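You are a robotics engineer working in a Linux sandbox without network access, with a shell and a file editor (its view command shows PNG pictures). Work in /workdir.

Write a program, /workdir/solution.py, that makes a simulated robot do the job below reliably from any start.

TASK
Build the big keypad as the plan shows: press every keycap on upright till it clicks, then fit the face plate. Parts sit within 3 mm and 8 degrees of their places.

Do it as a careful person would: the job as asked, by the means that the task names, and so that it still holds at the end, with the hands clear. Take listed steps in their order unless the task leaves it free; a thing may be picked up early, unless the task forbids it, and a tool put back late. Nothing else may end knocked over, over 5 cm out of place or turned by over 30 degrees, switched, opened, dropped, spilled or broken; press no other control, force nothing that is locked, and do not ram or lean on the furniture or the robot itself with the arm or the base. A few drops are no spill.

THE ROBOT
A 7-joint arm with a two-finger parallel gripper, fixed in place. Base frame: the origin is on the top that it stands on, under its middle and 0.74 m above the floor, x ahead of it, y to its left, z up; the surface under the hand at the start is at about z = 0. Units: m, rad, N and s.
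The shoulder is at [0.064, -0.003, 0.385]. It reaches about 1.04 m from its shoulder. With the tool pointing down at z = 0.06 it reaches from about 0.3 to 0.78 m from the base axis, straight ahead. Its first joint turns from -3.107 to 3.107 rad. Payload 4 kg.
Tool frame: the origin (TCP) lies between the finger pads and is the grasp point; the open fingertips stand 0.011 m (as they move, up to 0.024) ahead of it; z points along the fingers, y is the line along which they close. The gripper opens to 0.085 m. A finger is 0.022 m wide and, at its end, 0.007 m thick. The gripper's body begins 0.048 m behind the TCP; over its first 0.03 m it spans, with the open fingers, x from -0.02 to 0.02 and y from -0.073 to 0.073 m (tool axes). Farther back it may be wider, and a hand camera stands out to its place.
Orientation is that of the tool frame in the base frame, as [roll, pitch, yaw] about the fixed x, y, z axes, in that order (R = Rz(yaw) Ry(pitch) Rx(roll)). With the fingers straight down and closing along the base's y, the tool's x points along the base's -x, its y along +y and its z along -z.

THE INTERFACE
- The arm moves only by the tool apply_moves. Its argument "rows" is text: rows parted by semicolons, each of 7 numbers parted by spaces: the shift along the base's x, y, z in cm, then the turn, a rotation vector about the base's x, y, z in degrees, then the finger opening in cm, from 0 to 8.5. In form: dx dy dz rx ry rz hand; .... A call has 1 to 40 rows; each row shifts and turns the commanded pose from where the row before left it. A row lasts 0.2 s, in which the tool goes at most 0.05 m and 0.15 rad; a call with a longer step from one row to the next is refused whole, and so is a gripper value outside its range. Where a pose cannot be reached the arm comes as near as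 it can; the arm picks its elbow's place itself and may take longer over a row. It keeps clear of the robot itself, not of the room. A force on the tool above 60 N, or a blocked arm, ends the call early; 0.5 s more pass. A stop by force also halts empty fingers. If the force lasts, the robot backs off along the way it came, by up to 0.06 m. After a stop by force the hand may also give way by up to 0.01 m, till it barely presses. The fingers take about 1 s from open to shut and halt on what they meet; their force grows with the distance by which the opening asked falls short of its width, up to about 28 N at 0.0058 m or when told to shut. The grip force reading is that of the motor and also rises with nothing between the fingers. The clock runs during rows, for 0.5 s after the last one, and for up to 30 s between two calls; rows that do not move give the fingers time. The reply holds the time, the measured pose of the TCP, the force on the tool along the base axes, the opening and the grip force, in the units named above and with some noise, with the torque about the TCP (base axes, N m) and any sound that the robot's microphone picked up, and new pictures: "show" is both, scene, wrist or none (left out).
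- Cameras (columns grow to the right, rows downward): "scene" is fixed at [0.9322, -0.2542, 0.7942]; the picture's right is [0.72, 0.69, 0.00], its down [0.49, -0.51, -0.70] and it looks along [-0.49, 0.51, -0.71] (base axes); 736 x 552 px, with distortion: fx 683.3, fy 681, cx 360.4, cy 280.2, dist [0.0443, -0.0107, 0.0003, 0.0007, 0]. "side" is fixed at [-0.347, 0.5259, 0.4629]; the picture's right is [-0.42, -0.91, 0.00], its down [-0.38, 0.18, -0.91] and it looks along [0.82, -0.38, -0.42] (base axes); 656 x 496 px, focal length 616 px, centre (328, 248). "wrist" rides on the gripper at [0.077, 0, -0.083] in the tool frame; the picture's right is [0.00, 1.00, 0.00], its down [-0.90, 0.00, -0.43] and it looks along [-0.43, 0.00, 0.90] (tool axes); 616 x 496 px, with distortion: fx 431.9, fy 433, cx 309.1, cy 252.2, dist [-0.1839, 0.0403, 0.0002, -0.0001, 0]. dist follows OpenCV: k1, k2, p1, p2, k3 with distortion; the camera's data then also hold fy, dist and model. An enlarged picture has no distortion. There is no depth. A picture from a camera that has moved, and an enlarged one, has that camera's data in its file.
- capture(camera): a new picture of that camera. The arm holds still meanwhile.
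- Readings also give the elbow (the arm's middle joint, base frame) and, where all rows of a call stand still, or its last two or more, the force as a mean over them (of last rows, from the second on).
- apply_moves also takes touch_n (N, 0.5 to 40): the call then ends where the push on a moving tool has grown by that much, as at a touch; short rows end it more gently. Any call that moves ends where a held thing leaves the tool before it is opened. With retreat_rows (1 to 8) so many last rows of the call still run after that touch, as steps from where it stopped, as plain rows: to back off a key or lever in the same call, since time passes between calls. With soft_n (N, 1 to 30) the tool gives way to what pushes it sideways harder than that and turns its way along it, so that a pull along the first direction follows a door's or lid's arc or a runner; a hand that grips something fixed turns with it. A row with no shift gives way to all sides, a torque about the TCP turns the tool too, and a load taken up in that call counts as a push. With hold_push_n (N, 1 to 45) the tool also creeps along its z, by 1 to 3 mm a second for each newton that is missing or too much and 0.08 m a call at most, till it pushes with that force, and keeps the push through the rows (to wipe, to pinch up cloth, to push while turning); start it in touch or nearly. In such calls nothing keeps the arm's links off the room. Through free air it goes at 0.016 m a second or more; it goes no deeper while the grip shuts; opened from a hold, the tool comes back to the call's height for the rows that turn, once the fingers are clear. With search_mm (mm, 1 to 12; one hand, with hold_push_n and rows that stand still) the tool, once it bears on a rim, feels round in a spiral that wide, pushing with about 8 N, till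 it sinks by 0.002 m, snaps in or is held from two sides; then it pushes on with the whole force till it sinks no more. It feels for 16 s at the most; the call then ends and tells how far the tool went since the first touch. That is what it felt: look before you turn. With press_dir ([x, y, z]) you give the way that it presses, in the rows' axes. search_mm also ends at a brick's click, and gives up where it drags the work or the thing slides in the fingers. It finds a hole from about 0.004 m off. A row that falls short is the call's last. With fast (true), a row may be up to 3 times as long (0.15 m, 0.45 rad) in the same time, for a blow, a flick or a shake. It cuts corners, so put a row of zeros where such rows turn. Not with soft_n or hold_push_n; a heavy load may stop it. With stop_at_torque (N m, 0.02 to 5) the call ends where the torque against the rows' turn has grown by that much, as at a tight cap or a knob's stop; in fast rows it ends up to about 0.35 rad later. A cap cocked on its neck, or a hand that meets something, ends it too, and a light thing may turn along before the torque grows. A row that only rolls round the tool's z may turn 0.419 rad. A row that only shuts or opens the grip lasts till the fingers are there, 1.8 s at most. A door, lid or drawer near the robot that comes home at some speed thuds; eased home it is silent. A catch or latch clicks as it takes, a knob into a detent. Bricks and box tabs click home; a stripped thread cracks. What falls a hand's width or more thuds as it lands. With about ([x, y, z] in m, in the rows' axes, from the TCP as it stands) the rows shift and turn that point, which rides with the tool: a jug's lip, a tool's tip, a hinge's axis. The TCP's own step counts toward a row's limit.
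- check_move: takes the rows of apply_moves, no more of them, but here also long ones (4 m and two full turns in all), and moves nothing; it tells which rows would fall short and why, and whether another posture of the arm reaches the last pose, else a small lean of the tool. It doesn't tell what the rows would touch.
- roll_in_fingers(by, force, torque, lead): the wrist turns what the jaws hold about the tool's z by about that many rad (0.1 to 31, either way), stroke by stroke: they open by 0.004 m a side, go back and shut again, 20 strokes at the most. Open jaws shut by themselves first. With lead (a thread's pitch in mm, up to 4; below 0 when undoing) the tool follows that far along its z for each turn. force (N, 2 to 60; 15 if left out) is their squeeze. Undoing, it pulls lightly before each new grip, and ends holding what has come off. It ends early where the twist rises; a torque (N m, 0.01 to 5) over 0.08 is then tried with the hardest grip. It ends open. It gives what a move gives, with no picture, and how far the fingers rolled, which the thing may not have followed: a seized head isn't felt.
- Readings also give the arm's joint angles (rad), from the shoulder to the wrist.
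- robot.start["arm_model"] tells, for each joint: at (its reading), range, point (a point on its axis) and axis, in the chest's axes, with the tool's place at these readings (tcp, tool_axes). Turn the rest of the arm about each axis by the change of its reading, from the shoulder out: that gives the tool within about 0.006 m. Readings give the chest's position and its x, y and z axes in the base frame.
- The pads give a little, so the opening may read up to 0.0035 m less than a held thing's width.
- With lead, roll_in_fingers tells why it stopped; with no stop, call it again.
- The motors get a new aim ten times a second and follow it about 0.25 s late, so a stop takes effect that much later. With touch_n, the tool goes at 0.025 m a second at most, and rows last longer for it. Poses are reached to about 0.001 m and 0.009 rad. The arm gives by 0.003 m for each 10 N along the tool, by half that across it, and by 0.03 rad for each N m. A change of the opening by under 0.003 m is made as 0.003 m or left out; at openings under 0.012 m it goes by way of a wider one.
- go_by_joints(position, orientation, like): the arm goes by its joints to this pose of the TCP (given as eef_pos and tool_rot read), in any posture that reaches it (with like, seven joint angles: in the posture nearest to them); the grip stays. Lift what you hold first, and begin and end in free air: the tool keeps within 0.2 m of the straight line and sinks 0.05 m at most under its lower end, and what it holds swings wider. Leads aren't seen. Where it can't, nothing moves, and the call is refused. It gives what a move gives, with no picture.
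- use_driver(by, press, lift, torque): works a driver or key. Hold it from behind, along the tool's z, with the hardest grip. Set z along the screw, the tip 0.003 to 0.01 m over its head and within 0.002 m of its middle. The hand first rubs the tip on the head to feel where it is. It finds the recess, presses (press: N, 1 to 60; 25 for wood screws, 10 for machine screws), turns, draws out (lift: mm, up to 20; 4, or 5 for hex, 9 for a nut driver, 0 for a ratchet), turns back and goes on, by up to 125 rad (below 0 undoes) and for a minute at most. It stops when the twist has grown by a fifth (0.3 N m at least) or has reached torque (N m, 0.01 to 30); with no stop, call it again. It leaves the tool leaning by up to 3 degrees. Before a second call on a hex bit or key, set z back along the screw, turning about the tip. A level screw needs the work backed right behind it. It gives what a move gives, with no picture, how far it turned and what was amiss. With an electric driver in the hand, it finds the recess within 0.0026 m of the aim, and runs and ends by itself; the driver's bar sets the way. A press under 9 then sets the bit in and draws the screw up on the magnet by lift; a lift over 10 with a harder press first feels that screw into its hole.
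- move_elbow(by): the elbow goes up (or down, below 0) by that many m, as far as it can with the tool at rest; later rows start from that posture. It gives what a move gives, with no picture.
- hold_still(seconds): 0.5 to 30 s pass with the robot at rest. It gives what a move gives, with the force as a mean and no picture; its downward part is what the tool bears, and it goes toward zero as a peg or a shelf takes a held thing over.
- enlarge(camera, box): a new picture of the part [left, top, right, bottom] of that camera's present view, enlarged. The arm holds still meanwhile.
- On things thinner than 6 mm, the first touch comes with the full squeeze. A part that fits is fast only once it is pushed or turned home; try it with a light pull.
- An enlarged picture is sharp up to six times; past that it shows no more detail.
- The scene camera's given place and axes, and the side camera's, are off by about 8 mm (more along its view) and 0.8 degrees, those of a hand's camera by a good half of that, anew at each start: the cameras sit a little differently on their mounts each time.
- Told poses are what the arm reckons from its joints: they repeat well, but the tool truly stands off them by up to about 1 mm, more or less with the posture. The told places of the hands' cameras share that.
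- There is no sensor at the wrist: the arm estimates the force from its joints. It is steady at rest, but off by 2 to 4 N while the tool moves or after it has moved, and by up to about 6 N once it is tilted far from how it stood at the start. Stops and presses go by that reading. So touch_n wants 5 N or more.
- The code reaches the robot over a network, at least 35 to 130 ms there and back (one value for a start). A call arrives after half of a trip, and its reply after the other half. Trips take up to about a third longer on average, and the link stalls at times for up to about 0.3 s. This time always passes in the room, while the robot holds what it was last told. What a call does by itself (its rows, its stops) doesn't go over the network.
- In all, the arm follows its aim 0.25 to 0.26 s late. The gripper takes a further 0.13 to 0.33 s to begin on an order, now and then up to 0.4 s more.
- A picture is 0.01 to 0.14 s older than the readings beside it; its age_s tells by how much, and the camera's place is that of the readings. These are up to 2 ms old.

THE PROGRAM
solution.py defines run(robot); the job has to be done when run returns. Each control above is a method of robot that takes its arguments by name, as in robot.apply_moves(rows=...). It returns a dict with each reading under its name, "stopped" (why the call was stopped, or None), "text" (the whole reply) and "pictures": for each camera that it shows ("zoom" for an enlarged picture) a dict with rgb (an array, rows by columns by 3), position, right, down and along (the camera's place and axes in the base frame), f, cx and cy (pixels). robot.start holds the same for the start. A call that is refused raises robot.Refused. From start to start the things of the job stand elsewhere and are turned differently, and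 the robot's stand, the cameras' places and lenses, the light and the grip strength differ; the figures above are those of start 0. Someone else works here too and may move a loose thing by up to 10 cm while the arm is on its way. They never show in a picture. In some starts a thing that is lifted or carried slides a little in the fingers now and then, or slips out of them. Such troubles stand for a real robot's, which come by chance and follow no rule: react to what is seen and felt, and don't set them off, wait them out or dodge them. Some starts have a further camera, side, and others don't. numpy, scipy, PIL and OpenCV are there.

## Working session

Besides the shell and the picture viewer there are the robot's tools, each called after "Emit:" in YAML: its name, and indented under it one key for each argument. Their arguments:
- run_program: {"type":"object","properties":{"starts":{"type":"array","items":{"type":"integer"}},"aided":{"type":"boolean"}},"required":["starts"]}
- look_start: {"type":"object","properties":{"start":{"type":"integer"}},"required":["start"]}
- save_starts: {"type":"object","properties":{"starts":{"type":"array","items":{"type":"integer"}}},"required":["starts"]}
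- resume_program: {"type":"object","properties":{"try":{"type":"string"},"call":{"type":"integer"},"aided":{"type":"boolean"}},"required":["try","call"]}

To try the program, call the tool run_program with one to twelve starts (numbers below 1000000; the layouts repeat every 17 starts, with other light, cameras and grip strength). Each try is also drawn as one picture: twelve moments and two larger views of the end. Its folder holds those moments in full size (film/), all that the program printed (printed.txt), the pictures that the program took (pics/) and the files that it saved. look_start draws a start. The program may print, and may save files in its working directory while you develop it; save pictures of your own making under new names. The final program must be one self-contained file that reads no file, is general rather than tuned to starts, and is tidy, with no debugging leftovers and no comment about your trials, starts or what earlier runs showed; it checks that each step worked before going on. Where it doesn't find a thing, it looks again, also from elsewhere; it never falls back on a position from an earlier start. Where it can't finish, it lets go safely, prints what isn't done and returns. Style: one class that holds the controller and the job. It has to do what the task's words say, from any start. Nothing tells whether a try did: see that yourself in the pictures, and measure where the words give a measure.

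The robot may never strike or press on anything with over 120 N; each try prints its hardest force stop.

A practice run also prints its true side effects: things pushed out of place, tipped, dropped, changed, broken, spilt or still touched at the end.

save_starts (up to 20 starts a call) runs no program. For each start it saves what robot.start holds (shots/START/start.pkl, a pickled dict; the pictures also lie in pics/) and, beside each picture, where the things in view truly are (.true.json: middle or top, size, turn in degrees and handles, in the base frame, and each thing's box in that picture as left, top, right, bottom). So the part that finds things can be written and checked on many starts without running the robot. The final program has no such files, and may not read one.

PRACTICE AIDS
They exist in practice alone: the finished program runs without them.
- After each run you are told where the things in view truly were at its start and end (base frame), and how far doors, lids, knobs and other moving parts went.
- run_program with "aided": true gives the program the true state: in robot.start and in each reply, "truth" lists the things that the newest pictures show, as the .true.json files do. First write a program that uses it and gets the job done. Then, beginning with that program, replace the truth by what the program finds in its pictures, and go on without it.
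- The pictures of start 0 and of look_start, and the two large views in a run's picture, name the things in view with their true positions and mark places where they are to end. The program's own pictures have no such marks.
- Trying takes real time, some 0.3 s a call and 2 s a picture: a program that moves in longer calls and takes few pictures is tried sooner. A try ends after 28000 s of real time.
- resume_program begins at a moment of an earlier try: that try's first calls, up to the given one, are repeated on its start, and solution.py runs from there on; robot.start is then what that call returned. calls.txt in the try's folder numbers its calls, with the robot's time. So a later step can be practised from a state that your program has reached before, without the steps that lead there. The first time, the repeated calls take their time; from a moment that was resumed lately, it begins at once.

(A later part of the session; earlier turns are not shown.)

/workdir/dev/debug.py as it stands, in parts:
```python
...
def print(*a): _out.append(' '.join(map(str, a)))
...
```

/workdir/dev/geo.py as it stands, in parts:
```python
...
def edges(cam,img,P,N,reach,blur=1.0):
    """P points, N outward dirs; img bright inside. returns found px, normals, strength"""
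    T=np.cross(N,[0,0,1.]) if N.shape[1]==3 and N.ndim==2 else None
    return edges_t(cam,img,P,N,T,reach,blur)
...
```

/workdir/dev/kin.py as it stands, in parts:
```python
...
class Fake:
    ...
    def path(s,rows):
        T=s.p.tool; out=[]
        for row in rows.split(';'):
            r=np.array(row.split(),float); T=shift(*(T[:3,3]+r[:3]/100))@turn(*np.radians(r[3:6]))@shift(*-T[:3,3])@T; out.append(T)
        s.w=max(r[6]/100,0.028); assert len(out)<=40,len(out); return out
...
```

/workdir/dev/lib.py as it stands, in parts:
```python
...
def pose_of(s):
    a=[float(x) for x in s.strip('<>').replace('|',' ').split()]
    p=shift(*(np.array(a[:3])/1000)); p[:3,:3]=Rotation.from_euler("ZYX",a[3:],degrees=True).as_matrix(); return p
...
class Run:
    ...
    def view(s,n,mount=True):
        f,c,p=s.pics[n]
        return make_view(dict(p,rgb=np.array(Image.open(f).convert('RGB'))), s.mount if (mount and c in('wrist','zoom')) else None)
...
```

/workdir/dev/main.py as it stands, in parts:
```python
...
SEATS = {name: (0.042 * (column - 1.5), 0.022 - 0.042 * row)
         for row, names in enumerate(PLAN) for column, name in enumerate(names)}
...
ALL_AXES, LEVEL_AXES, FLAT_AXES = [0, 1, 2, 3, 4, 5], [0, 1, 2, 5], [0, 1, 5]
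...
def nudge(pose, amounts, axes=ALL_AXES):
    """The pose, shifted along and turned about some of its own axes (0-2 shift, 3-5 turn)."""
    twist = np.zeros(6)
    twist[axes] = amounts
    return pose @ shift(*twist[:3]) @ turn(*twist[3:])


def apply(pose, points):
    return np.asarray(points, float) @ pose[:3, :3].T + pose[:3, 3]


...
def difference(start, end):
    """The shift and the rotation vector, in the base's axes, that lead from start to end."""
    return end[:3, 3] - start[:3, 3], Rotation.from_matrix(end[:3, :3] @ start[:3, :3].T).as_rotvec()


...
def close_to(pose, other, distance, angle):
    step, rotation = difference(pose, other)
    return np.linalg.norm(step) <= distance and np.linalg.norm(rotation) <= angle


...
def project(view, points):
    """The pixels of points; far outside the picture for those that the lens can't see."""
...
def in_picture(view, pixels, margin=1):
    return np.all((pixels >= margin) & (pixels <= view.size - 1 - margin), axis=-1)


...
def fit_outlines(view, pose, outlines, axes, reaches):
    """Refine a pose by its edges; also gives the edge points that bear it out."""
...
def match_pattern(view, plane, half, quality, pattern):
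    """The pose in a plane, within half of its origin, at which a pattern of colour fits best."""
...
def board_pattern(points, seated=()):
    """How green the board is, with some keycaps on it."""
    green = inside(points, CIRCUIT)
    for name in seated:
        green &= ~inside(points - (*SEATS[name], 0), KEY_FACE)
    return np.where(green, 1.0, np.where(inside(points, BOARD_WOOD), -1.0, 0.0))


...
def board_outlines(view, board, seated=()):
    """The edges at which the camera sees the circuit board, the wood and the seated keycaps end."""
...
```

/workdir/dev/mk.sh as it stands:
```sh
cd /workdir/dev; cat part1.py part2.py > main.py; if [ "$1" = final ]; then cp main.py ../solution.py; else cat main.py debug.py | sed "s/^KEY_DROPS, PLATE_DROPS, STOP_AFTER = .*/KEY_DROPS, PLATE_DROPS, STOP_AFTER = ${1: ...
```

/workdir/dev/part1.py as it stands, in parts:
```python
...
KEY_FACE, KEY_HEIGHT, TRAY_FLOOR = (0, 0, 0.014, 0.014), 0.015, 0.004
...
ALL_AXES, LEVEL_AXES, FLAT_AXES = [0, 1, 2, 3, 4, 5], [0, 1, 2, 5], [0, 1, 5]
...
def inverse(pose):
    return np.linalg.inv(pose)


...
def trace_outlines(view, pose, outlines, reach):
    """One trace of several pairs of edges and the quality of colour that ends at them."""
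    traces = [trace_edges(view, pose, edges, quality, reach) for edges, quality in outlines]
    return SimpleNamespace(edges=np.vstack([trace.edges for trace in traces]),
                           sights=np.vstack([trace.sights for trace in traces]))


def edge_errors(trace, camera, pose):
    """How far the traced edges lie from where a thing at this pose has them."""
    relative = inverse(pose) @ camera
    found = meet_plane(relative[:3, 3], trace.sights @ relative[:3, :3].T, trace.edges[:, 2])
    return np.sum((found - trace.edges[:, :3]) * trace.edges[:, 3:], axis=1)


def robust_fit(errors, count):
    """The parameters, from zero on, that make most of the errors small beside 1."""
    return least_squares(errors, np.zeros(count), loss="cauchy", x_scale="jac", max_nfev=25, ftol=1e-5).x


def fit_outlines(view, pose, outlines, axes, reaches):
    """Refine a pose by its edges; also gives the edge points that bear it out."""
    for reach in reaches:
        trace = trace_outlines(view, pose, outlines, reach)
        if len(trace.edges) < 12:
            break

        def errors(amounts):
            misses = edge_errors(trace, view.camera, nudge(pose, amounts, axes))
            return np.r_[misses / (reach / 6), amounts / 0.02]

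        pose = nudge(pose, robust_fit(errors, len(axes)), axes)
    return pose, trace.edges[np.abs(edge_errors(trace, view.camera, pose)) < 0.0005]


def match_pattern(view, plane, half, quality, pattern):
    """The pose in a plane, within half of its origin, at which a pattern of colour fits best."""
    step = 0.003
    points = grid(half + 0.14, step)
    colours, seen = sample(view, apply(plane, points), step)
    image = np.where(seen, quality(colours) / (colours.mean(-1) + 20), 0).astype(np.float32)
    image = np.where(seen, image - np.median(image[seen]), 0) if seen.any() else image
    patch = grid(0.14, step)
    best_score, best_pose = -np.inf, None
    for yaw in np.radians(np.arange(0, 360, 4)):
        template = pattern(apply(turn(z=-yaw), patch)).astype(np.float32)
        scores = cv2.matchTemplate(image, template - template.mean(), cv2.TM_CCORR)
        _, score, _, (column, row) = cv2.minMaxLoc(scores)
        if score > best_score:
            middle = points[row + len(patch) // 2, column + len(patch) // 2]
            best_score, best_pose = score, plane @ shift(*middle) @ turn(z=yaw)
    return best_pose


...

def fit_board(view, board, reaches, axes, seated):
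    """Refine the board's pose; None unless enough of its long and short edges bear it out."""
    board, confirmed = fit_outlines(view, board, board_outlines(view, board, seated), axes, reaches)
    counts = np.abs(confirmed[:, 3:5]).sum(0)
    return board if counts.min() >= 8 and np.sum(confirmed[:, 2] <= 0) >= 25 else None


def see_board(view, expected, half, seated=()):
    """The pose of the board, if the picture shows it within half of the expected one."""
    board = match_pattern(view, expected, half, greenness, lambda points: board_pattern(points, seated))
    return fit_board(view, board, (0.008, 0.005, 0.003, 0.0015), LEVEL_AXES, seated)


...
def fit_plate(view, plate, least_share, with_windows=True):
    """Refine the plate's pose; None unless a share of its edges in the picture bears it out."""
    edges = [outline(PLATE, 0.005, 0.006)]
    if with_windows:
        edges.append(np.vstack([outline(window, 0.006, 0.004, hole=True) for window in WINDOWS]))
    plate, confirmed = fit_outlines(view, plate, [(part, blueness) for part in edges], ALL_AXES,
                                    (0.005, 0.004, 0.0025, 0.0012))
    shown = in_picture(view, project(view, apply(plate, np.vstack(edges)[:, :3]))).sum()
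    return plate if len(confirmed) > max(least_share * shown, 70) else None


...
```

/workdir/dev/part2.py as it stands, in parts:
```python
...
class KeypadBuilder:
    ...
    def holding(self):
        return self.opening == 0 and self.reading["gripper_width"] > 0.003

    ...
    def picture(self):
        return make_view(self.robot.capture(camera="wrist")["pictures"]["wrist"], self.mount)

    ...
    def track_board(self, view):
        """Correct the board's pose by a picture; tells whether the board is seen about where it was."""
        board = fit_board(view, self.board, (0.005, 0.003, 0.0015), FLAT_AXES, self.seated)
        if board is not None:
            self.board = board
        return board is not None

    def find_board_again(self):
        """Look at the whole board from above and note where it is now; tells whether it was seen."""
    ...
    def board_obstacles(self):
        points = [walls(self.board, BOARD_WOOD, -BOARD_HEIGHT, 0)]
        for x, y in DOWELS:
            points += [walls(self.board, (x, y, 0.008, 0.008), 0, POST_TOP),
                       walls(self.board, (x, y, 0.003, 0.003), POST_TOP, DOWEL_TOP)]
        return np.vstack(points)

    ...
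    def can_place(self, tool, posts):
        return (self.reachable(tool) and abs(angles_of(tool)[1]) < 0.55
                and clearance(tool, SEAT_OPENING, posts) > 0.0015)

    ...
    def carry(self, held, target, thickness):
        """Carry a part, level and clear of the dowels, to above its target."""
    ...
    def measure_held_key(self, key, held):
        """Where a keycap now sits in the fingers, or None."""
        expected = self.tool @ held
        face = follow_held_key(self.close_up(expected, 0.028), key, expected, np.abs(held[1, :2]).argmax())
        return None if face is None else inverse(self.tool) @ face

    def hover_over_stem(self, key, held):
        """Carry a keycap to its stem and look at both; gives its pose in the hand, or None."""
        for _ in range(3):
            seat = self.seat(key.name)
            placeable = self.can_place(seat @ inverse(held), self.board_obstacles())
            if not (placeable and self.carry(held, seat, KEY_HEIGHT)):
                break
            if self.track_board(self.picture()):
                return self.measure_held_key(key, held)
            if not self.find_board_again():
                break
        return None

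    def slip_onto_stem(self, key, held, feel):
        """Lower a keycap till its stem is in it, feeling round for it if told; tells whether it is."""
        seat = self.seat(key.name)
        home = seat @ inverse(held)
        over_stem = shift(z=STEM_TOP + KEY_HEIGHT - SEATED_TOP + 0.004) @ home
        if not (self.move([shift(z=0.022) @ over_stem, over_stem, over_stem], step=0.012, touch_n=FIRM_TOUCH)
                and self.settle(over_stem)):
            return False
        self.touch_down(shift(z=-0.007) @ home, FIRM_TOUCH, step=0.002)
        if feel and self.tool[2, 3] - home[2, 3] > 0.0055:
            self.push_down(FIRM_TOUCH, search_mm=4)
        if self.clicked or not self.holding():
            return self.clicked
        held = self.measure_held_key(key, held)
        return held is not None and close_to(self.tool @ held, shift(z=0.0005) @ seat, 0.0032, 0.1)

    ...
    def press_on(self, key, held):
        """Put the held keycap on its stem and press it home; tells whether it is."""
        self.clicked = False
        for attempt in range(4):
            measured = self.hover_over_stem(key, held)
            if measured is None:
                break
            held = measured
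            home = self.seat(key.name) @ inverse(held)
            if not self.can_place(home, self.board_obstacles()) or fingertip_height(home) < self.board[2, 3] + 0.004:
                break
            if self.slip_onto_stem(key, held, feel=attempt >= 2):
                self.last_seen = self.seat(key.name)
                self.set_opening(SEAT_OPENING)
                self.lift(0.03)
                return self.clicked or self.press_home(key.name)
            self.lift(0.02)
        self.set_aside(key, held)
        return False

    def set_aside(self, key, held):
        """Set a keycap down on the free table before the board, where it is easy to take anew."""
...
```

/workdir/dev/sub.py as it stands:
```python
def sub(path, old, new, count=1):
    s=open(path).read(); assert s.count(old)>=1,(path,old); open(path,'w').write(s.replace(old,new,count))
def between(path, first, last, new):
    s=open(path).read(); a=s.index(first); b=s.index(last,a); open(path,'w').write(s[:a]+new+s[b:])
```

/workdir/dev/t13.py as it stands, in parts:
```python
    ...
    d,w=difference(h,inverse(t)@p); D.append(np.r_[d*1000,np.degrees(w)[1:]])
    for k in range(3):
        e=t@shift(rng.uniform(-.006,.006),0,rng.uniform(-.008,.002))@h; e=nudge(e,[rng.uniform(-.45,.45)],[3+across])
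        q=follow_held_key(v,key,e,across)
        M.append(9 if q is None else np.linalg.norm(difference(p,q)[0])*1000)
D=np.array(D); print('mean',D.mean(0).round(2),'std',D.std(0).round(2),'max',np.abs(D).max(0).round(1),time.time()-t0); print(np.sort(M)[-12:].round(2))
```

```bash
cd /workdir/runs; grep -h "DROP call" 016_*/trace.txt | tr '\n' ';'; echo; for s in 2 12; do echo == $s; grep -A70 "DROP call" 016_start$s/trace.txt | grep -v "track_board\|move_elbow\|fit_plate" | cut -c1-170 | head -24; done
```

```text
DROP call 2 at row 0 of 11 [0.3536, -0.5945, 0.1121];DROP call 2 at row 2 of 11 [0.5745, 0.3224, 0.1106];DROP call 3 at row 5 of 6 [0.4484, 0.3321, 0.1116];DROP call 3 at row 2 of 6 [0.4935, 0.3307, 0.1135];DROP call 2 at row 8 of 11 [0.4471, 0.2476, 0.1111];DROP call 3 at row 4 of 6 [0.4473, 0.3318, 0.1128];DROP call 3 at row 3 of 6 [0.4486, 0.3321, 0.1117];DROP call 4 at row 1 of 4 [0.446, 0.3301, 0.0996];DROP call 1 at row 3 of 4 [0.7035, 0.3969, 0.1016];DROP call 2 at row 5 of 11 [0.4784, 0.2647, 0.1125];
== 2
DROP call 3 at row 4 of 6 [0.4473, 0.3318, 0.1128]
      #327 apply_moves {} pos [0.4473, 0.3318, 0.1128] F [1.3, 0.5, 0.1] w 0.0 heard None went None stop: DROPPED
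  hover_over_dowels(<-4.4 62.5 30.2|-0.2 -15.1 -179.9>) #322-327 t473 -> None
lay_plate(<-4.4 62.5 30.2|-0.2 -15.1 -179.9>) #322-327 t473 -> False
put_down_here() #328-329 t475 -> None
      BOARD <450.3 269.0 29.3|-0.7 0.0 0.0>
      BOARD <449.2 228.2 29.3|89.5 0.0 0.0>
find_board_again() #329-332 t479 -> False
look_at_plate(<450.4 269.3 82.4|-0.3 -0.1 0.1>) #332-335 t481 -> <449.2 272.0 65.1|-0.5 0.0 0.0>
  approach([..35] 0.042) #335-337 t485 -> plan(side 0 lean 0 depth 16.0 cost 0.12)
  grasp(plan(side 0 lean 0 depth 16.0 cost 0.12) <450.1 334.6 85.1|-0.6 -0.2 0.1> 0.026) #338-342 t493 -> <0.8 0.0 7.5|-0.1 0.0 -179.9>
pick_plate() #335-342 t493 -> <0.9 62.5 27.6|-0.1 0.0 -179.9>
      BOARD <449.2 228.2 29.3|89.5 0.0 0.0>
  hover_over_dowels(<0.9 62.5 27.6|-0.1 0.0 -179.9>) #342-345 t497 -> None
lay_plate(<0.9 62.5 27.6|-0.1 0.0 -179.9>) #342-345 t497 -> False
      #350 apply_moves {'touch_n': 6} pos [0.4491, 0.3349, 0.0924] F [0.2, 2.1, 0.2] w 0.026 heard None went None stop: stopped in row 7: the force on the tool changed by
      #351 apply_moves {'touch_n': 6} pos [0.4489, 0.3346, 0.0924] F [-1.2, 1.3, 0.0] w 0.026 heard None went None stop: stopped in row 3: the force on the tool changed b
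put_down_here() #348-354 t510 -> None
      BOARD <449.2 228.2 29.3|89.5 0.0 0.0>
      BOARD <444.3 228.5 29.3|88.9 0.0 0.0>
find_board_again() #354-357 t514 -> False
look_at_plate(<449.2 272.0 65.1|-0.5 0.0 0.0>) #357-360 t516 -> <448.6 272.0 64.8|-1.2 0.2 0.0>
  approach([..35] 0.042) #360-362 t520 -> plan(side 0 lean 0 depth 16.0 cost 0.12)
  grasp(plan(side 0 lean 0 depth 16.0 cost 0.12) <449.9 334.6 84.2|-1.2 0.2 -0.2> 0.026) #363-367 t528 -> <-0.5 0.0 8.0|0.1 -0.1 -179.8>
== 12
DROP call 3 at row 5 of 6 [0.4484, 0.3321, 0.1116]
      #321 apply_moves {} pos [0.4484, 0.3321, 0.1116] F [-1.8, 0.2, 0.6] w 0.0 heard None went None stop: DROPPED
  hover_over_dowels(<-4.2 62.4 29.9|0.0 -14.8 -179.8>) #316-321 t447 -> None
lay_plate(<-4.2 62.4 29.9|0.0 -14.8 -179.8>) #316-321 t447 -> False
put_down_here() #322-323 t449 -> None
      BOARD <450.9 269.4 28.2|-0.4 0.0 0.0>
      BOARD <452.0 233.0 28.2|89.5 0.0 0.0>
find_board_again() #323-326 t452 -> True
look_at_plate(<451.7 269.6 81.9|-0.3 -0.0 0.0>) #326-329 t454 -> <452.1 272.9 63.9|-0.2 0.3 0.2>
  approach([..35] 0.042) #329-331 t458 -> plan(side 0 lean 0 depth 16.0 cost 0.12)
  grasp(plan(side 0 lean 0 depth 16.0 cost 0.12) <451.8 335.5 83.4|-0.3 -0.2 -0.1> 0.026) #332-336 t466 -> <0.1 0.0 7.7|-0.1 -0.1 180.0>
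pick_plate() #329-336 t466 -> <0.1 62.5 27.7|-0.1 -0.1 180.0>
      BOARD <452.1 228.3 28.2|89.4 0.0 0.0>
  hover_over_dowels(<0.1 62.5 27.7|-0.1 -0.1 180.0>) #336-344 t474 -> <-1.0 62.8 27.8|0.0 -0.5 179.8>
      #345 apply_moves {'touch_n': 6} pos [0.3886, 0.2307, 0.0845] F [-0.3, 2.1, 0.1] w 0.026 heard None went None stop: stopped in row 6: the force on the tool changed b
      #346 apply_moves {'touch_n': 6} pos [0.3896, 0.2304, 0.0845] F [1.3, 1.7, -1.3] w 0.026 heard None went None stop: stopped in row 2: the force on the tool changed b
lay_plate(<0.1 62.5 27.7|-0.1 -0.1 180.0>) #336-349 t479 -> False
      #354 apply_moves {'touch_n': 6} pos [0.4526, 0.3359, 0.0911] F [-0.8, 1.6, -1.8] w 0.026 heard None went None stop: stopped in row 7: the force on the tool changed 
      #355 apply_moves {'touch_n': 6} pos [0.4527, 0.3357, 0.0911] F [-1.9, 1.1, -0.6] w 0.026 heard None went None stop: stopped in row 2: the force on the tool changed 
put_down_here() #352-358 t490 -> None
      BOARD <452.1 228.3 28.2|89.4 0.0 0.0>
      BOARD <451.7 232.6 28.2|-0.7 0.0 0.0>
find_board_again() #358-361 t494 -> True
look_at_plate(<452.1 272.9 63.9|-0.2 0.3 0.2>) #361-364 t496 -> <452.0 273.8 63.8|-0.5 -0.2 0.1>
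```

```bash
cd /workdir/dev; cat > t42.py <<'EOF'
from lib import *
import re
def share(view,board,seated):
    o=board_outlines(view,board,seated)
    b,conf=fit_outlines(view,board,o,LEVEL_AXES,(0.008,0.005,0.003,0.0015))
    E=np.vstack([e for e,_ in o]); shown=in_picture(view,project(view,apply(b,E[:,:3])))
    low=E[:,2]<=0
    return b,len(conf)/max(shown.sum(),1),np.sum(conf[:,2]<=0)/max((shown&low).sum(),1),len(conf)
for d in sorted(glob.glob('/workdir/runs/016_*')+glob.glob('/workdir/runs/013_start10*')):
    n=os.path.basename(d); R=Run(n+'/'); T=open(d+'/trace.txt').read(); out=[]
    last=int(re.search(r'calibrate\(.*?\) #\d+-(\d+)',T)[1])
    for k in R.pics:
        if k<=last and R.pics[k][1]=='wrist':
            v=R.view(k,False); b,s,s2,c=share(v,match_pattern(v,R.board,0.06,greenness,board_pattern),())
            out.append('%.2f'%s)
    for m in list(re.finditer(r'^(find_board_again|check_keys)\(\) #(\d+)-(\d+)',T,re.M))[:3]:
        k=[k for k in R.pics if int(m[2])<k<=int(m[3]) and R.pics[k][1]=='wrist'][0]
        v=R.view(k); b,s,s2,c=share(v,match_pattern(v,R.board,0.16,greenness,lambda p:board_pattern(p,SEATS)),SEATS)
        out.append('| %s %s %.2f %.2f %d'%(m[1][:2],'ok' if close_to(b,R.board,0.006,0.05) else 'WRONG',s,s2,c))
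    print(n,' '.join(out))
EOF
python3 t42.py
```

```text
013_start100 0.97 0.94 0.81 0.92 0.92 0.98 | ch ok 0.92 0.94 291
013_start101 0.94 0.91 0.72 0.93 0.83 0.91 | ch ok 0.95 0.92 299
013_start102 1.00 0.96 0.79 0.90 0.90 0.93 | ch ok 0.88 0.95 281
013_start103 0.98 0.93 0.80 0.92 0.90 0.90 | ch ok 0.94 0.93 296
013_start104 0.93 0.90 0.74 0.77 0.81 0.88 | ch ok 0.96 0.94 302
013_start105 0.99 0.95 0.80 0.90 0.92 0.94 | ch ok 0.96 0.94 303
013_start106 1.00 0.94 0.78 0.91 0.88 0.90 | ch ok 0.95 0.93 302
013_start107 0.98 0.95 0.85 0.92 0.92 0.98 | ch ok 0.92 0.93 292
013_start108 0.98 0.96 0.83 0.96 0.91 0.97 | ch ok 0.97 0.95 308
013_start109 0.99 0.96 0.85 0.97 0.93 0.97 | ch ok 0.96 0.95 305
016_start1 0.98 0.93 0.79 0.92 0.90 0.91 | ch ok 0.92 0.92 290 | fi ok 0.95 0.93 301
016_start11 0.97 0.93 0.76 0.89 0.88 0.86 | ch ok 0.95 0.93 300 | fi ok 0.95 0.93 301
016_start12 0.93 0.95 0.77 0.93 0.90 0.97 | ch ok 0.92 0.91 292 | fi WRONG 0.31 0.30 97 | fi WRONG 0.30 0.19 93
016_start13 0.98 0.94 0.84 0.91 0.92 0.94 | ch ok 0.92 0.93 292 | fi WRONG 0.21 0.23 63
016_start14 0.99 0.97 0.72 0.95 0.92 0.94 | ch ok 0.96 0.95 305 | fi WRONG 0.28 0.32 88
016_start2 0.99 0.94 0.86 0.87 0.92 0.96 | ch ok 0.97 0.94 307 | fi WRONG 0.28 0.30 88 | fi WRONG 0.26 0.24 87
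016_start4 0.98 0.95 0.87 0.94 0.87 0.96 | ch ok 0.96 0.94 304 | fi WRONG 0.28 0.29 89 | fi WRONG 0.28 0.05 87
016_start5 0.99 0.97 0.82 0.97 0.96 0.96 | ch ok 0.97 0.95 306 | fi WRONG 0.08 0.06 28
016_start7 0.99 0.93 0.89 0.93 0.91 0.99 | ch ok 0.96 0.94 305
016_start9 0.93 0.93 0.80 0.85 0.88 0.94 | ch ok 0.93 0.93 295 | fi ok 0.63 0.61 202
```

```bash
cd /workdir/dev; cat > t43.py <<'EOF'
from lib import *
import re
from multiprocessing import Pool
def share(view,board,seated):
    o=board_outlines(view,board,seated)
    b,conf=fit_outlines(view,board,o,FLAT_AXES,(0.005,0.003,0.0015))
    E=np.vstack([e for e,_ in o]); shown=in_picture(view,project(view,apply(b,E[:,:3])))
    counts=np.abs(conf[:,3:5]).sum(0); ok=counts.min()>=8 and np.sum(conf[:,2]<=0)>=25
    per=counts/np.maximum(np.abs(E[shown,3:5]).sum(0),1)
    return b,len(conf)/max(shown.sum(),1),per.min(),ok
def job(d):
    n=os.path.basename(d); R=Run(n+'/'); L=open(d+'/trace.txt').read().split('\n'); seated=set(); good=[];bad=[]; rng=np.random.default_rng(1)
    for i,l in enumerate(L):
        m=re.match(r'press_on\((\w+):.*True',l)
        if m: seated.add(m[1])
        m=re.match(r'\s*track_board\(view\) #(\d+)-\d+ t\d+ -> True',l)
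        if m and int(m[1]) in R.pics:
            B=pose_of(L[i+1].split('BOARD ')[1]); v=R.view(int(m[1]))
            good.append(share(v,B,seated)[1:3]+(len(seated),))
            for _ in range(4):
                a=rng.uniform(0,6.3); r=rng.uniform(0.012,0.1); G=nudge(B,[r*np.cos(a),r*np.sin(a),rng.uniform(-.3,.3)*rng.integers(2)],FLAT_AXES)
                b,s,p,ok=share(v,G,seated)
                if not close_to(b,B,0.003,0.03): bad.append((s,p,ok))
    return good,bad
ds=sorted(glob.glob('/workdir/runs/013_start1*')+glob.glob('/workdir/runs/012_start*'))
res=Pool(4).map(job,ds)
G=np.array(sum((r[0] for r in res),[])); B=np.array(sum((r[1] for r in res),[]))
print(len(G),np.percentile(G[:,0],[0,1,5,50]).round(2),np.percentile(G[:,1],[0,1,5,50]).round(2)); print(G[np.argsort(G[:,0])[:6]].round(2).tolist())
print(len(B),'accepted',B[:,2].sum(),np.percentile(B[:,0],[50,95,99,100]).round(2),np.percentile(B[:,1],[50,95,99,100]).round(2))
EOF
python3 t43.py
```

```text
316 [0.41 0.44 0.49 0.7 ] [0.21 0.28 0.33 0.56]
[[0.41, 0.21, 12.0], [0.42, 0.22, 12.0], [0.43, 0.29, 12.0], [0.44, 0.32, 12.0], [0.46, 0.3, 12.0], [0.46, 0.26, 12.0]]
1264 accepted 295.0 [0.15 0.35 0.45 0.61] [0.11 0.22 0.31 0.56]
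```

```bash
cd /workdir/dev; python3 - <<'EOF'
from sub import *
sub('t43.py',"good.append(share(v,B,seated)[1:3]+(len(seated),))","kind=[e[3]['gripper_width'] for e in R.log[:int(m[1])] if 'gripper_width' in e[3]][-1]; kind=0 if kind>0.04 else 1 if kind>0.027 else 2; good.append(share(v,B,seated)[1:3]+(kind,len(seated)))")
sub('t43.py',"bad.append((s,p,ok))","bad.append((s,p,ok,kind,np.linalg.norm(difference(b,B)[0]),np.linalg.norm(difference(b,B)[1])))")
s=open('t43.py').read(); s=s[:s.index('print(len(G)')]+'''
for k in range(3):
    g=G[G[:,2]==k]; b=B[B[:,3]==k]
    print(k,len(g),np.percentile(g[:,0],[0,1,5,50]).round(2),np.percentile(g[:,1],[0,1,5,50]).round(2),'| bad',len(b),b[:,2].sum(),np.percentile(b[:,0],[50,95,99,100]).round(2),np.percentile(b[:,1],[50,95,99,100]).round(2))
print(B[np.argsort(-B[:,0])[:12]].round(3).tolist())
print(G[G[:,2]==1][np.argsort(G[G[:,2]==1][:,0])[:8]].round(2).tolist())
'''
open('t43.py','w').write(s)
EOF
python3 t43.py
```

```text
0 22 [0.87 0.87 0.87 0.95] [0.76 0.76 0.77 0.89] | bad 88 51.0 [0.17 0.4  0.45 0.49] [0.11 0.2  0.22 0.22]
1 272 [0.48 0.49 0.56 0.7 ] [0.36 0.41 0.43 0.56] | bad 1088 212.0 [0.14 0.3  0.45 0.61] [0.11 0.22 0.31 0.56]
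2 22 [0.41 0.42 0.42 0.48] [0.21 0.21 0.22 0.3 ] | bad 88 32.0 [0.17 0.38 0.4  0.42] [0.12 0.2  0.23 0.26]
[[0.61, 0.556, 1.0, 1.0, 0.088, 0.002], [0.6, 0.447, 1.0, 1.0, 0.086, 0.004], [0.588, 0.513, 1.0, 1.0, 0.087, 0.001], [0.543, 0.419, 1.0, 1.0, 0.084, 0.003], [0.54, 0.237, 1.0, 1.0, 0.013, 0.001], [0.531, 0.413, 1.0, 1.0, 0.086, 0.003], [0.5, 0.244, 0.0, 1.0, 0.084, 0.002], [0.492, 0.116, 1.0, 0.0, 0.037, 0.0], [0.485, 0.345, 1.0, 1.0, 0.089, 0.001], [0.478, 0.411, 1.0, 1.0, 0.083, 0.003], [0.462, 0.312, 1.0, 1.0, 0.085, 0.002], [0.453, 0.324, 0.0, 1.0, 0.088, 0.007]]
[[0.48, 0.45, 1.0, 6.0], [0.49, 0.47, 1.0, 6.0], [0.49, 0.42, 1.0, 5.0], [0.49, 0.45, 1.0, 6.0], [0.51, 0.49, 1.0, 8.0], [0.52, 0.49, 1.0, 6.0], [0.53, 0.49, 1.0, 6.0], [0.53, 0.5, 1.0, 6.0]]
```

```bash
cd /workdir/dev; cat > e4.py <<'EOF'
from sub import *
P='part2.py'; Q='part1.py'
between(Q,'def fit_outlines(','def match_pattern(','''def fit_outlines(view, pose, outlines, axes, reaches):
    """Refine a pose by its edges.

    Also gives the edge points that bear it out, and their share of those in the picture.
    """
    for reach in reaches:
        trace = trace_outlines(view, pose, outlines, reach)
        if len(trace.edges) < 12:
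            break

        def errors(amounts):
            misses = edge_errors(trace, view.camera, nudge(pose, amounts, axes))
            return np.r_[misses / (reach / 6), amounts / 0.02]

        pose = nudge(pose, robust_fit(errors, len(axes)), axes)
    confirmed = trace.edges[np.abs(edge_errors(trace, view.camera, pose)) < 0.0005]
    shown = sum(in_picture(view, project(view, apply(pose, edges[:, :3]))).sum() for edges, _ in outlines)
    return pose, confirmed, len(confirmed) / max(shown, 1)


''')
between(Q,'def fit_board(','def see_board(','''def fit_board(view, board, reaches, axes, seated, least_share=0.5):
    """Refine the board's pose; None unless enough of its long and short edges bear it out."""
    board, confirmed, share = fit_outlines(view, board, board_outlines(view, board, seated), axes, reaches)
    counts = np.abs(confirmed[:, 3:5]).sum(0)
    return board if share > least_share and counts.min() >= 8 and np.sum(confirmed[:, 2] <= 0) >= 25 else None


''')
sub(Q,'''    plate, confirmed = fit_outlines(view, plate, [(part, blueness) for part in edges], ALL_AXES,
                                    (0.005, 0.004, 0.0025, 0.0012))
    shown = in_picture(view, project(view, apply(plate, np.vstack(edges)[:, :3]))).sum()
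    return plate if len(confirmed) > max(least_share * shown, 70) else None
''','''    plate, confirmed, share = fit_outlines(view, plate, [(part, blueness) for part in edges], ALL_AXES,
                                           (0.005, 0.004, 0.0025, 0.0012))
    return plate if share > least_share and len(confirmed) > 70 else None
''')
sub(P,'''        board = fit_board(view, self.board, (0.005, 0.003, 0.0015), FLAT_AXES, self.seated)
''','''        least_share = 0.33 if self.holding() else 0.5  # a held part hides some of it
        board = fit_board(view, self.board, (0.005, 0.003, 0.0015), FLAT_AXES, self.seated, least_share)
''')
between(P,'''        for _ in range(3):
            seat = self.seat(key.name)
            placeable''','    def slip_onto_stem(','''        for looked_again in (False, True):
            seat = self.seat(key.name)
            placeable = self.can_place(seat @ inverse(held), self.board_obstacles())
            if not (placeable and self.carry(held, seat, KEY_HEIGHT)):
                break
            if self.track_board(self.picture()) or looked_again:
                return self.measure_held_key(key, held)
            if not self.find_board_again():
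                break
        return None

''')
sub(P,'''        self.set_aside(key, held)
        return False
''','''        self.set_aside(key, held)
        self.find_board_again()
        return False
''')
EOF
python3 e4.py; sh mk.sh final; python3 unused.py; grep -n "def find_board_again" -A14 part2.py
```

```text
fn run
fn __init__
1377 117 15
402:    def find_board_again(self):
403-        """Look at the whole board from above and note where it is now; tells whether it was seen."""
404-        for distance, twist in ((0.26, 0.0), (0.34, 0.8), (0.34, -0.8)):
405-            view = self.look_at(apply(self.board, (*CIRCUIT[:2], 0)), distance, twist)
406-            if view and self.track_board(view):
407-                return True
408-            board = view and see_board(view, self.board, 0.16, self.seated)
409-            if board is not None:
410-                self.board = levelled(board, self.board[2, 3])
411-                return self.track_board(view)
412-        return False
413-
414-    def table_height(self):
415-        return self.board[2, 3] - BOARD_HEIGHT
416-
```

```bash
cd /workdir/dev; sh mk.sh "(), 1, False"; grep -n "^KEY_DROPS" ../solution.py
```

```text
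1386:KEY_DROPS, PLATE_DROPS, STOP_AFTER = (), 1, False
```

Emit:
run_program:
  starts: [2,12,0,15,16,18]

```text
start 2: the program ran to its end; ended at 498 s after 352 calls; force stops 0; side effects: none; picture: runs/017_start2/film.png
truly, at the start (base frame, m): face plate middle [0.724, 0.333, 0.018], turned -3.0 degrees; number keycap middle [0.09, 0.239, 0.012], turned 8.0 degrees; clear keycap middle [0.15, 0.239, 0.012], turned -5.0 degrees; number keycap middle [0.21, 0.239, 0.012], turned 84.0 degrees; number keycap middle [0.27, 0.239, 0.012], turned -12.0 degrees; number keycap middle [0.09, 0.311, 0.012], turned -6.0 degrees; number keycap middle [0.15, 0.311, 0.012], turned -88.0 degrees; confirm keycap middle [0.21, 0.311, 0.012], turned 4.0 degrees; number keycap middle [0.27, 0.311, 0.012], turned 14.0 degrees; number keycap middle [0.626, 0.203, 0.012], turned -10.0 degrees; number keycap middle [0.686, 0.199, 0.012], turned 3.0 degrees; cancel keycap middle [0.746, 0.196, 0.012], turned -6.0 degrees; number keycap middle [0.806, 0.192, 0.012], turned 90.0 degrees; switch board middle [0.45, 0.27, 0.029], turned 0.0 degrees; large keycap tray middle [0.722, 0.299, 0.006], turned -3.0 degrees; keypad plan middle [0.441, 0.566, 0.133], turned 0.0 degrees
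truly, at the end (base frame, m): face plate middle [0.45, 0.267, 0.052], turned -1.0 degrees; number keycap middle [0.385, 0.206, 0.042], turned -1.0 degrees; clear keycap middle [0.512, 0.247, 0.042], turned -1.0 degrees; number keycap middle [0.428, 0.29, 0.042], turned -1.0 degrees; number keycap middle [0.469, 0.205, 0.042], turned 0.0 degrees; number keycap middle [0.386, 0.248, 0.042], turned 0.0 degrees; number keycap middle [0.386, 0.29, 0.042], turned 0.0 degrees; confirm keycap middle [0.511, 0.205, 0.042], turned 0.0 degrees; number keycap middle [0.47, 0.247, 0.042], turned -1.0 degrees; number keycap middle [0.47, 0.289, 0.042], turned -1.0 degrees; number keycap middle [0.427, 0.206, 0.042], turned -1.0 degrees; cancel keycap middle [0.512, 0.289, 0.042], turned -1.0 degrees; number keycap middle [0.428, 0.248, 0.042], turned -1.0 degrees; switch board middle [0.449, 0.268, 0.029], turned -1.0 degrees; small keycap tray middle [0.18, 0.275, 0.006], turned 0.0 degrees; keypad plan middle [0.441, 0.566, 0.133], turned 0.0 degrees
The keypad is built. cpu 38 t 498

start 12: the program ran to its end; ended at 476 s after 345 calls; force stops 0; side effects: none; picture: runs/017_start12/film.png
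truly, at the start (base frame, m): face plate middle [0.72, 0.339, 0.018], turned 0.0 degrees; number keycap middle [0.09, 0.239, 0.012], turned 8.0 degrees; clear keycap middle [0.15, 0.239, 0.012], turned -5.0 degrees; number keycap middle [0.21, 0.239, 0.012], turned 84.0 degrees; number keycap middle [0.27, 0.239, 0.012], turned -12.0 degrees; number keycap middle [0.09, 0.311, 0.012], turned -6.0 degrees; number keycap middle [0.15, 0.311, 0.012], turned -88.0 degrees; confirm keycap middle [0.21, 0.311, 0.012], turned 4.0 degrees; number keycap middle [0.27, 0.311, 0.012], turned 14.0 degrees; number keycap middle [0.63, 0.203, 0.012], turned -7.0 degrees; number keycap middle [0.688, 0.192, 0.012], turned -99.0 degrees; cancel keycap middle [0.75, 0.203, 0.012], turned -3.0 degrees; number keycap middle [0.866, 0.184, 0.008], turned -5.0 degrees; switch board middle [0.45, 0.27, 0.029], turned 0.0 degrees; small keycap tray middle [0.18, 0.275, 0.006], turned 0.0 degrees; keypad plan middle [0.455, 0.572, 0.133], turned 0.0 degrees
truly, at the end (base frame, m): face plate middle [0.45, 0.269, 0.052], turned -1.0 degrees; number keycap middle [0.386, 0.207, 0.042], turned -1.0 degrees; clear keycap middle [0.512, 0.248, 0.042], turned 0.0 degrees; number keycap middle [0.429, 0.291, 0.042], turned -1.0 degrees; number keycap middle [0.47, 0.206, 0.042], turned -1.0 degrees; number keycap middle [0.386, 0.249, 0.042], turned -1.0 degrees; number keycap middle [0.387, 0.291, 0.042], turned -1.0 degrees; confirm keycap middle [0.512, 0.206, 0.042], turned -1.0 degrees; number keycap middle [0.47, 0.248, 0.042], turned -1.0 degrees; number keycap middle [0.471, 0.29, 0.042], turned 0.0 degrees; number keycap middle [0.428, 0.207, 0.042], turned 0.0 degrees; cancel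 keycap middle [0.513, 0.29, 0.042], turned 0.0 degrees; number keycap middle [0.428, 0.249, 0.042], turned -1.0 degrees; switch board middle [0.449, 0.269, 0.029], turned -1.0 degrees; small keycap tray middle [0.18, 0.275, 0.006], turned 0.0 degrees; keypad plan middle [0.455, 0.572, 0.133], turned 0.0 degrees
The keypad is built. cpu 36 t 476

start 0: the program ran to its end; ended at 508 s after 366 calls; force stops 0; side effects: none; picture: runs/017_start0/film.png
truly, at the start (base frame, m): face plate middle [0.712, 0.33, 0.018], turned 0.0 degrees; number keycap middle [0.09, 0.239, 0.012], turned 8.0 degrees; clear keycap middle [0.15, 0.239, 0.012], turned -5.0 degrees; number keycap middle [0.21, 0.239, 0.012], turned 84.0 degrees; number keycap middle [0.27, 0.239, 0.012], turned -12.0 degrees; number keycap middle [0.09, 0.311, 0.012], turned -6.0 degrees; number keycap middle [0.15, 0.311, 0.012], turned -88.0 degrees; confirm keycap middle [0.21, 0.311, 0.012], turned 4.0 degrees; number keycap middle [0.27, 0.311, 0.012], turned 14.0 degrees; number keycap middle [0.621, 0.195, 0.012], turned -7.0 degrees; number keycap middle [0.681, 0.194, 0.012], turned 6.0 degrees; cancel keycap middle [0.741, 0.194, 0.012], turned -3.0 degrees; number keycap middle [0.801, 0.193, 0.012], turned 93.0 degrees; keypad plan middle [0.439, 0.555, 0.133], turned 0.0 degrees; switch board middle [0.45, 0.27, 0.029], turned 0.0 degrees; small keycap tray middle [0.18, 0.275, 0.006], turned 0.0 degrees
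truly, at the end (base frame, m): face plate middle [0.45, 0.27, 0.052], turned 0.0 degrees; number keycap middle [0.387, 0.208, 0.042], turned 0.0 degrees; clear keycap middle [0.513, 0.25, 0.042], turned 0.0 degrees; number keycap middle [0.429, 0.292, 0.042], turned 0.0 degrees; number keycap middle [0.471, 0.208, 0.042], turned 0.0 degrees; number keycap middle [0.387, 0.25, 0.042], turned 0.0 degrees; number keycap middle [0.387, 0.292, 0.042], turned 0.0 degrees; confirm keycap middle [0.513, 0.208, 0.042], turned 0.0 degrees; number keycap middle [0.471, 0.25, 0.042], turned 0.0 degrees; number keycap middle [0.471, 0.292, 0.042], turned 0.0 degrees; number keycap middle [0.429, 0.208, 0.042], turned 0.0 degrees; cancel keycap middle [0.513, 0.292, 0.042], turned 0.0 degrees; number keycap middle [0.429, 0.25, 0.042], turned 0.0 degrees; switch board middle [0.45, 0.27, 0.029], turned 0.0 degrees; small keycap tray middle [0.18, 0.275, 0.006], turned 0.0 degrees; keypad plan middle [0.439, 0.555, 0.133], turned 0.0 degrees
The keypad is built. cpu 34 t 508

start 15: the program ran to its end; ended at 542 s after 380 calls; force stops 0; side effects: none; picture: runs/017_start15/film.png
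truly, at the start (base frame, m): face plate middle [0.709, 0.324, 0.018], turned -2.0 degrees; number keycap middle [0.09, 0.239, 0.012], turned 8.0 degrees; clear keycap middle [0.15, 0.239, 0.012], turned -5.0 degrees; number keycap middle [0.21, 0.239, 0.012], turned 84.0 degrees; number keycap middle [0.27, 0.239, 0.012], turned -12.0 degrees; number keycap middle [0.09, 0.311, 0.012], turned -6.0 degrees; number keycap middle [0.15, 0.311, 0.012], turned -88.0 degrees; confirm keycap middle [0.21, 0.311, 0.012], turned 4.0 degrees; number keycap middle [0.27, 0.311, 0.012], turned 14.0 degrees; number keycap middle [0.613, 0.192, 0.012], turned -9.0 degrees; number keycap middle [0.877, 0.261, 0.008], turned -121.0 degrees; cancel keycap middle [0.776, 0.176, 0.012], turned 119.0 degrees; number keycap middle [0.869, 0.156, 0.008], turned -92.0 degrees; keypad plan middle [0.488, 0.563, 0.133], turned 1.0 degrees; switch board middle [0.45, 0.27, 0.029], turned 0.0 degrees; small keycap tray middle [0.18, 0.275, 0.006], turned 0.0 degrees
truly, at the end (base frame, m): face plate middle [0.45, 0.269, 0.052], turned 0.0 degrees; number keycap middle [0.387, 0.208, 0.042], turned 0.0 degrees; clear keycap middle [0.513, 0.25, 0.042], turned 0.0 degrees; number keycap middle [0.429, 0.292, 0.042], turned 0.0 degrees; number keycap middle [0.471, 0.208, 0.042], turned 0.0 degrees; number keycap middle [0.387, 0.25, 0.042], turned 0.0 degrees; number keycap middle [0.387, 0.292, 0.042], turned 0.0 degrees; confirm keycap middle [0.513, 0.208, 0.042], turned 0.0 degrees; number keycap middle [0.471, 0.25, 0.042], turned 0.0 degrees; number keycap middle [0.471, 0.292, 0.042], turned 0.0 degrees; number keycap middle [0.429, 0.208, 0.042], turned 0.0 degrees; cancel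 keycap middle [0.513, 0.292, 0.042], turned -1.0 degrees; number keycap middle [0.429, 0.25, 0.042], turned 0.0 degrees; switch board middle [0.45, 0.27, 0.029], turned 0.0 degrees; small keycap tray middle [0.18, 0.275, 0.006], turned 0.0 degrees; keypad plan middle [0.488, 0.563, 0.133], turned 1.0 degrees
The keypad is built. cpu 32 t 542

start 16: the program ran to its end; ended at 505 s after 368 calls; force stops 0; side effects: none; picture: runs/017_start16/film.png
truly, at the start (base frame, m): face plate middle [0.721, 0.335, 0.018], turned -1.0 degrees; number keycap middle [0.09, 0.239, 0.012], turned 8.0 degrees; clear keycap middle [0.15, 0.239, 0.012], turned -5.0 degrees; number keycap middle [0.21, 0.239, 0.012], turned 84.0 degrees; number keycap middle [0.27, 0.239, 0.012], turned -12.0 degrees; number keycap middle [0.09, 0.311, 0.012], turned -6.0 degrees; number keycap middle [0.15, 0.311, 0.012], turned -88.0 degrees; confirm keycap middle [0.21, 0.311, 0.012], turned 4.0 degrees; number keycap middle [0.27, 0.311, 0.012], turned 14.0 degrees; number keycap middle [0.629, 0.2, 0.012], turned -8.0 degrees; number keycap middle [0.689, 0.199, 0.012], turned 5.0 degrees; cancel keycap middle [0.754, 0.18, 0.012], turned 122.0 degrees; number keycap middle [0.809, 0.198, 0.012], turned 92.0 degrees; hole punch lever middle [0.877, -0.32, 0.138], turned to -0.0 degrees (shut 0.0, open 16.0); hole punch middle [0.888, -0.32, 0.099], turned -90.0 degrees
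truly, at the end (base frame, m): face plate middle [0.451, 0.269, 0.052], turned 0.0 degrees; number keycap middle [0.387, 0.207, 0.042], turned 1.0 degrees; clear keycap middle [0.513, 0.249, 0.042], turned 0.0 degrees; number keycap middle [0.429, 0.291, 0.042], turned 0.0 degrees; number keycap middle [0.471, 0.207, 0.042], turned 0.0 degrees; number keycap middle [0.387, 0.249, 0.042], turned 0.0 degrees; number keycap middle [0.387, 0.291, 0.042], turned 0.0 degrees; confirm keycap middle [0.513, 0.207, 0.042], turned 0.0 degrees; number keycap middle [0.471, 0.249, 0.042], turned 0.0 degrees; number keycap middle [0.471, 0.291, 0.042], turned 0.0 degrees; number keycap middle [0.429, 0.207, 0.042], turned 0.0 degrees; cancel keycap middle [0.513, 0.291, 0.042], turned 0.0 degrees; number keycap middle [0.429, 0.249, 0.042], turned 0.0 degrees; switch board middle [0.45, 0.269, 0.029], turned 0.0 degrees; small keycap tray middle [0.18, 0.275, 0.006], turned 0.0 degrees; keypad plan middle [0.45, 0.57, 0.133], turned 0.0 degrees
truly, parts that move: hole punch lever turns from 0 (shut) to 16 (open) degrees: -0 at the start, -0 to -0 on the way, -0 at the end
The keypad is built. cpu 39 t 505

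start 18: the program ran to its end; ended at 478 s after 353 calls; force stops 0; side effects: none; picture: runs/017_start18/film.png
truly, at the start (base frame, m): face plate middle [0.328, -0.67, 0.018], turned -89.0 degrees; number keycap middle [0.239, -0.04, 0.012], turned -82.0 degrees; clear keycap middle [0.239, -0.1, 0.012], turned -95.0 degrees; number keycap middle [0.239, -0.16, 0.012], turned -6.0 degrees; number keycap middle [0.239, -0.22, 0.012], turned -102.0 degrees; number keycap middle [0.311, -0.04, 0.012], turned -96.0 degrees; number keycap middle [0.311, -0.1, 0.012], turned -178.0 degrees; confirm keycap middle [0.311, -0.16, 0.012], turned -86.0 degrees; number keycap middle [0.311, -0.22, 0.012], turned -76.0 degrees; number keycap middle [0.19, -0.583, 0.012], turned -96.0 degrees; number keycap middle [0.191, -0.643, 0.012], turned -83.0 degrees; cancel keycap middle [0.192, -0.703, 0.012], turned -92.0 degrees; number keycap middle [0.194, -0.763, 0.012], turned 4.0 degrees; small keycap tray middle [0.275, -0.13, 0.006], turned -90.0 degrees; keypad plan middle [0.558, -0.387, 0.133], turned -90.0 degrees; switch board middle [0.27, -0.4, 0.029], turned -90.0 degrees
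truly, at the end (base frame, m): face plate middle [0.269, -0.4, 0.052], turned -90.0 degrees; number keycap middle [0.207, -0.337, 0.042], turned -90.0 degrees; clear keycap middle [0.249, -0.463, 0.042], turned -90.0 degrees; number keycap middle [0.291, -0.379, 0.042], turned -90.0 degrees; number keycap middle [0.207, -0.421, 0.042], turned -90.0 degrees; number keycap middle [0.249, -0.337, 0.042], turned -90.0 degrees; number keycap middle [0.291, -0.337, 0.042], turned -89.0 degrees; confirm keycap middle [0.207, -0.463, 0.042], turned -90.0 degrees; number keycap middle [0.249, -0.421, 0.042], turned -90.0 degrees; number keycap middle [0.291, -0.421, 0.042], turned -90.0 degrees; number keycap middle [0.207, -0.379, 0.042], turned -90.0 degrees; cancel keycap middle [0.291, -0.463, 0.042], turned -90.0 degrees; number keycap middle [0.249, -0.379, 0.042], turned -90.0 degrees; switch board middle [0.269, -0.4, 0.029], turned -90.0 degrees; small keycap tray middle [0.275, -0.13, 0.006], turned -90.0 degrees; keypad plan middle [0.558, -0.387, 0.133], turned -90.0 degrees
The keypad is built. cpu 32 t 478
```

```bash
cd /workdir/dev; cp main.py good_017.py; sh mk.sh; grep -n "^KEY_DROPS" ../solution.py
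```

```text
1386:KEY_DROPS, PLATE_DROPS, STOP_AFTER = (), 0, False
```

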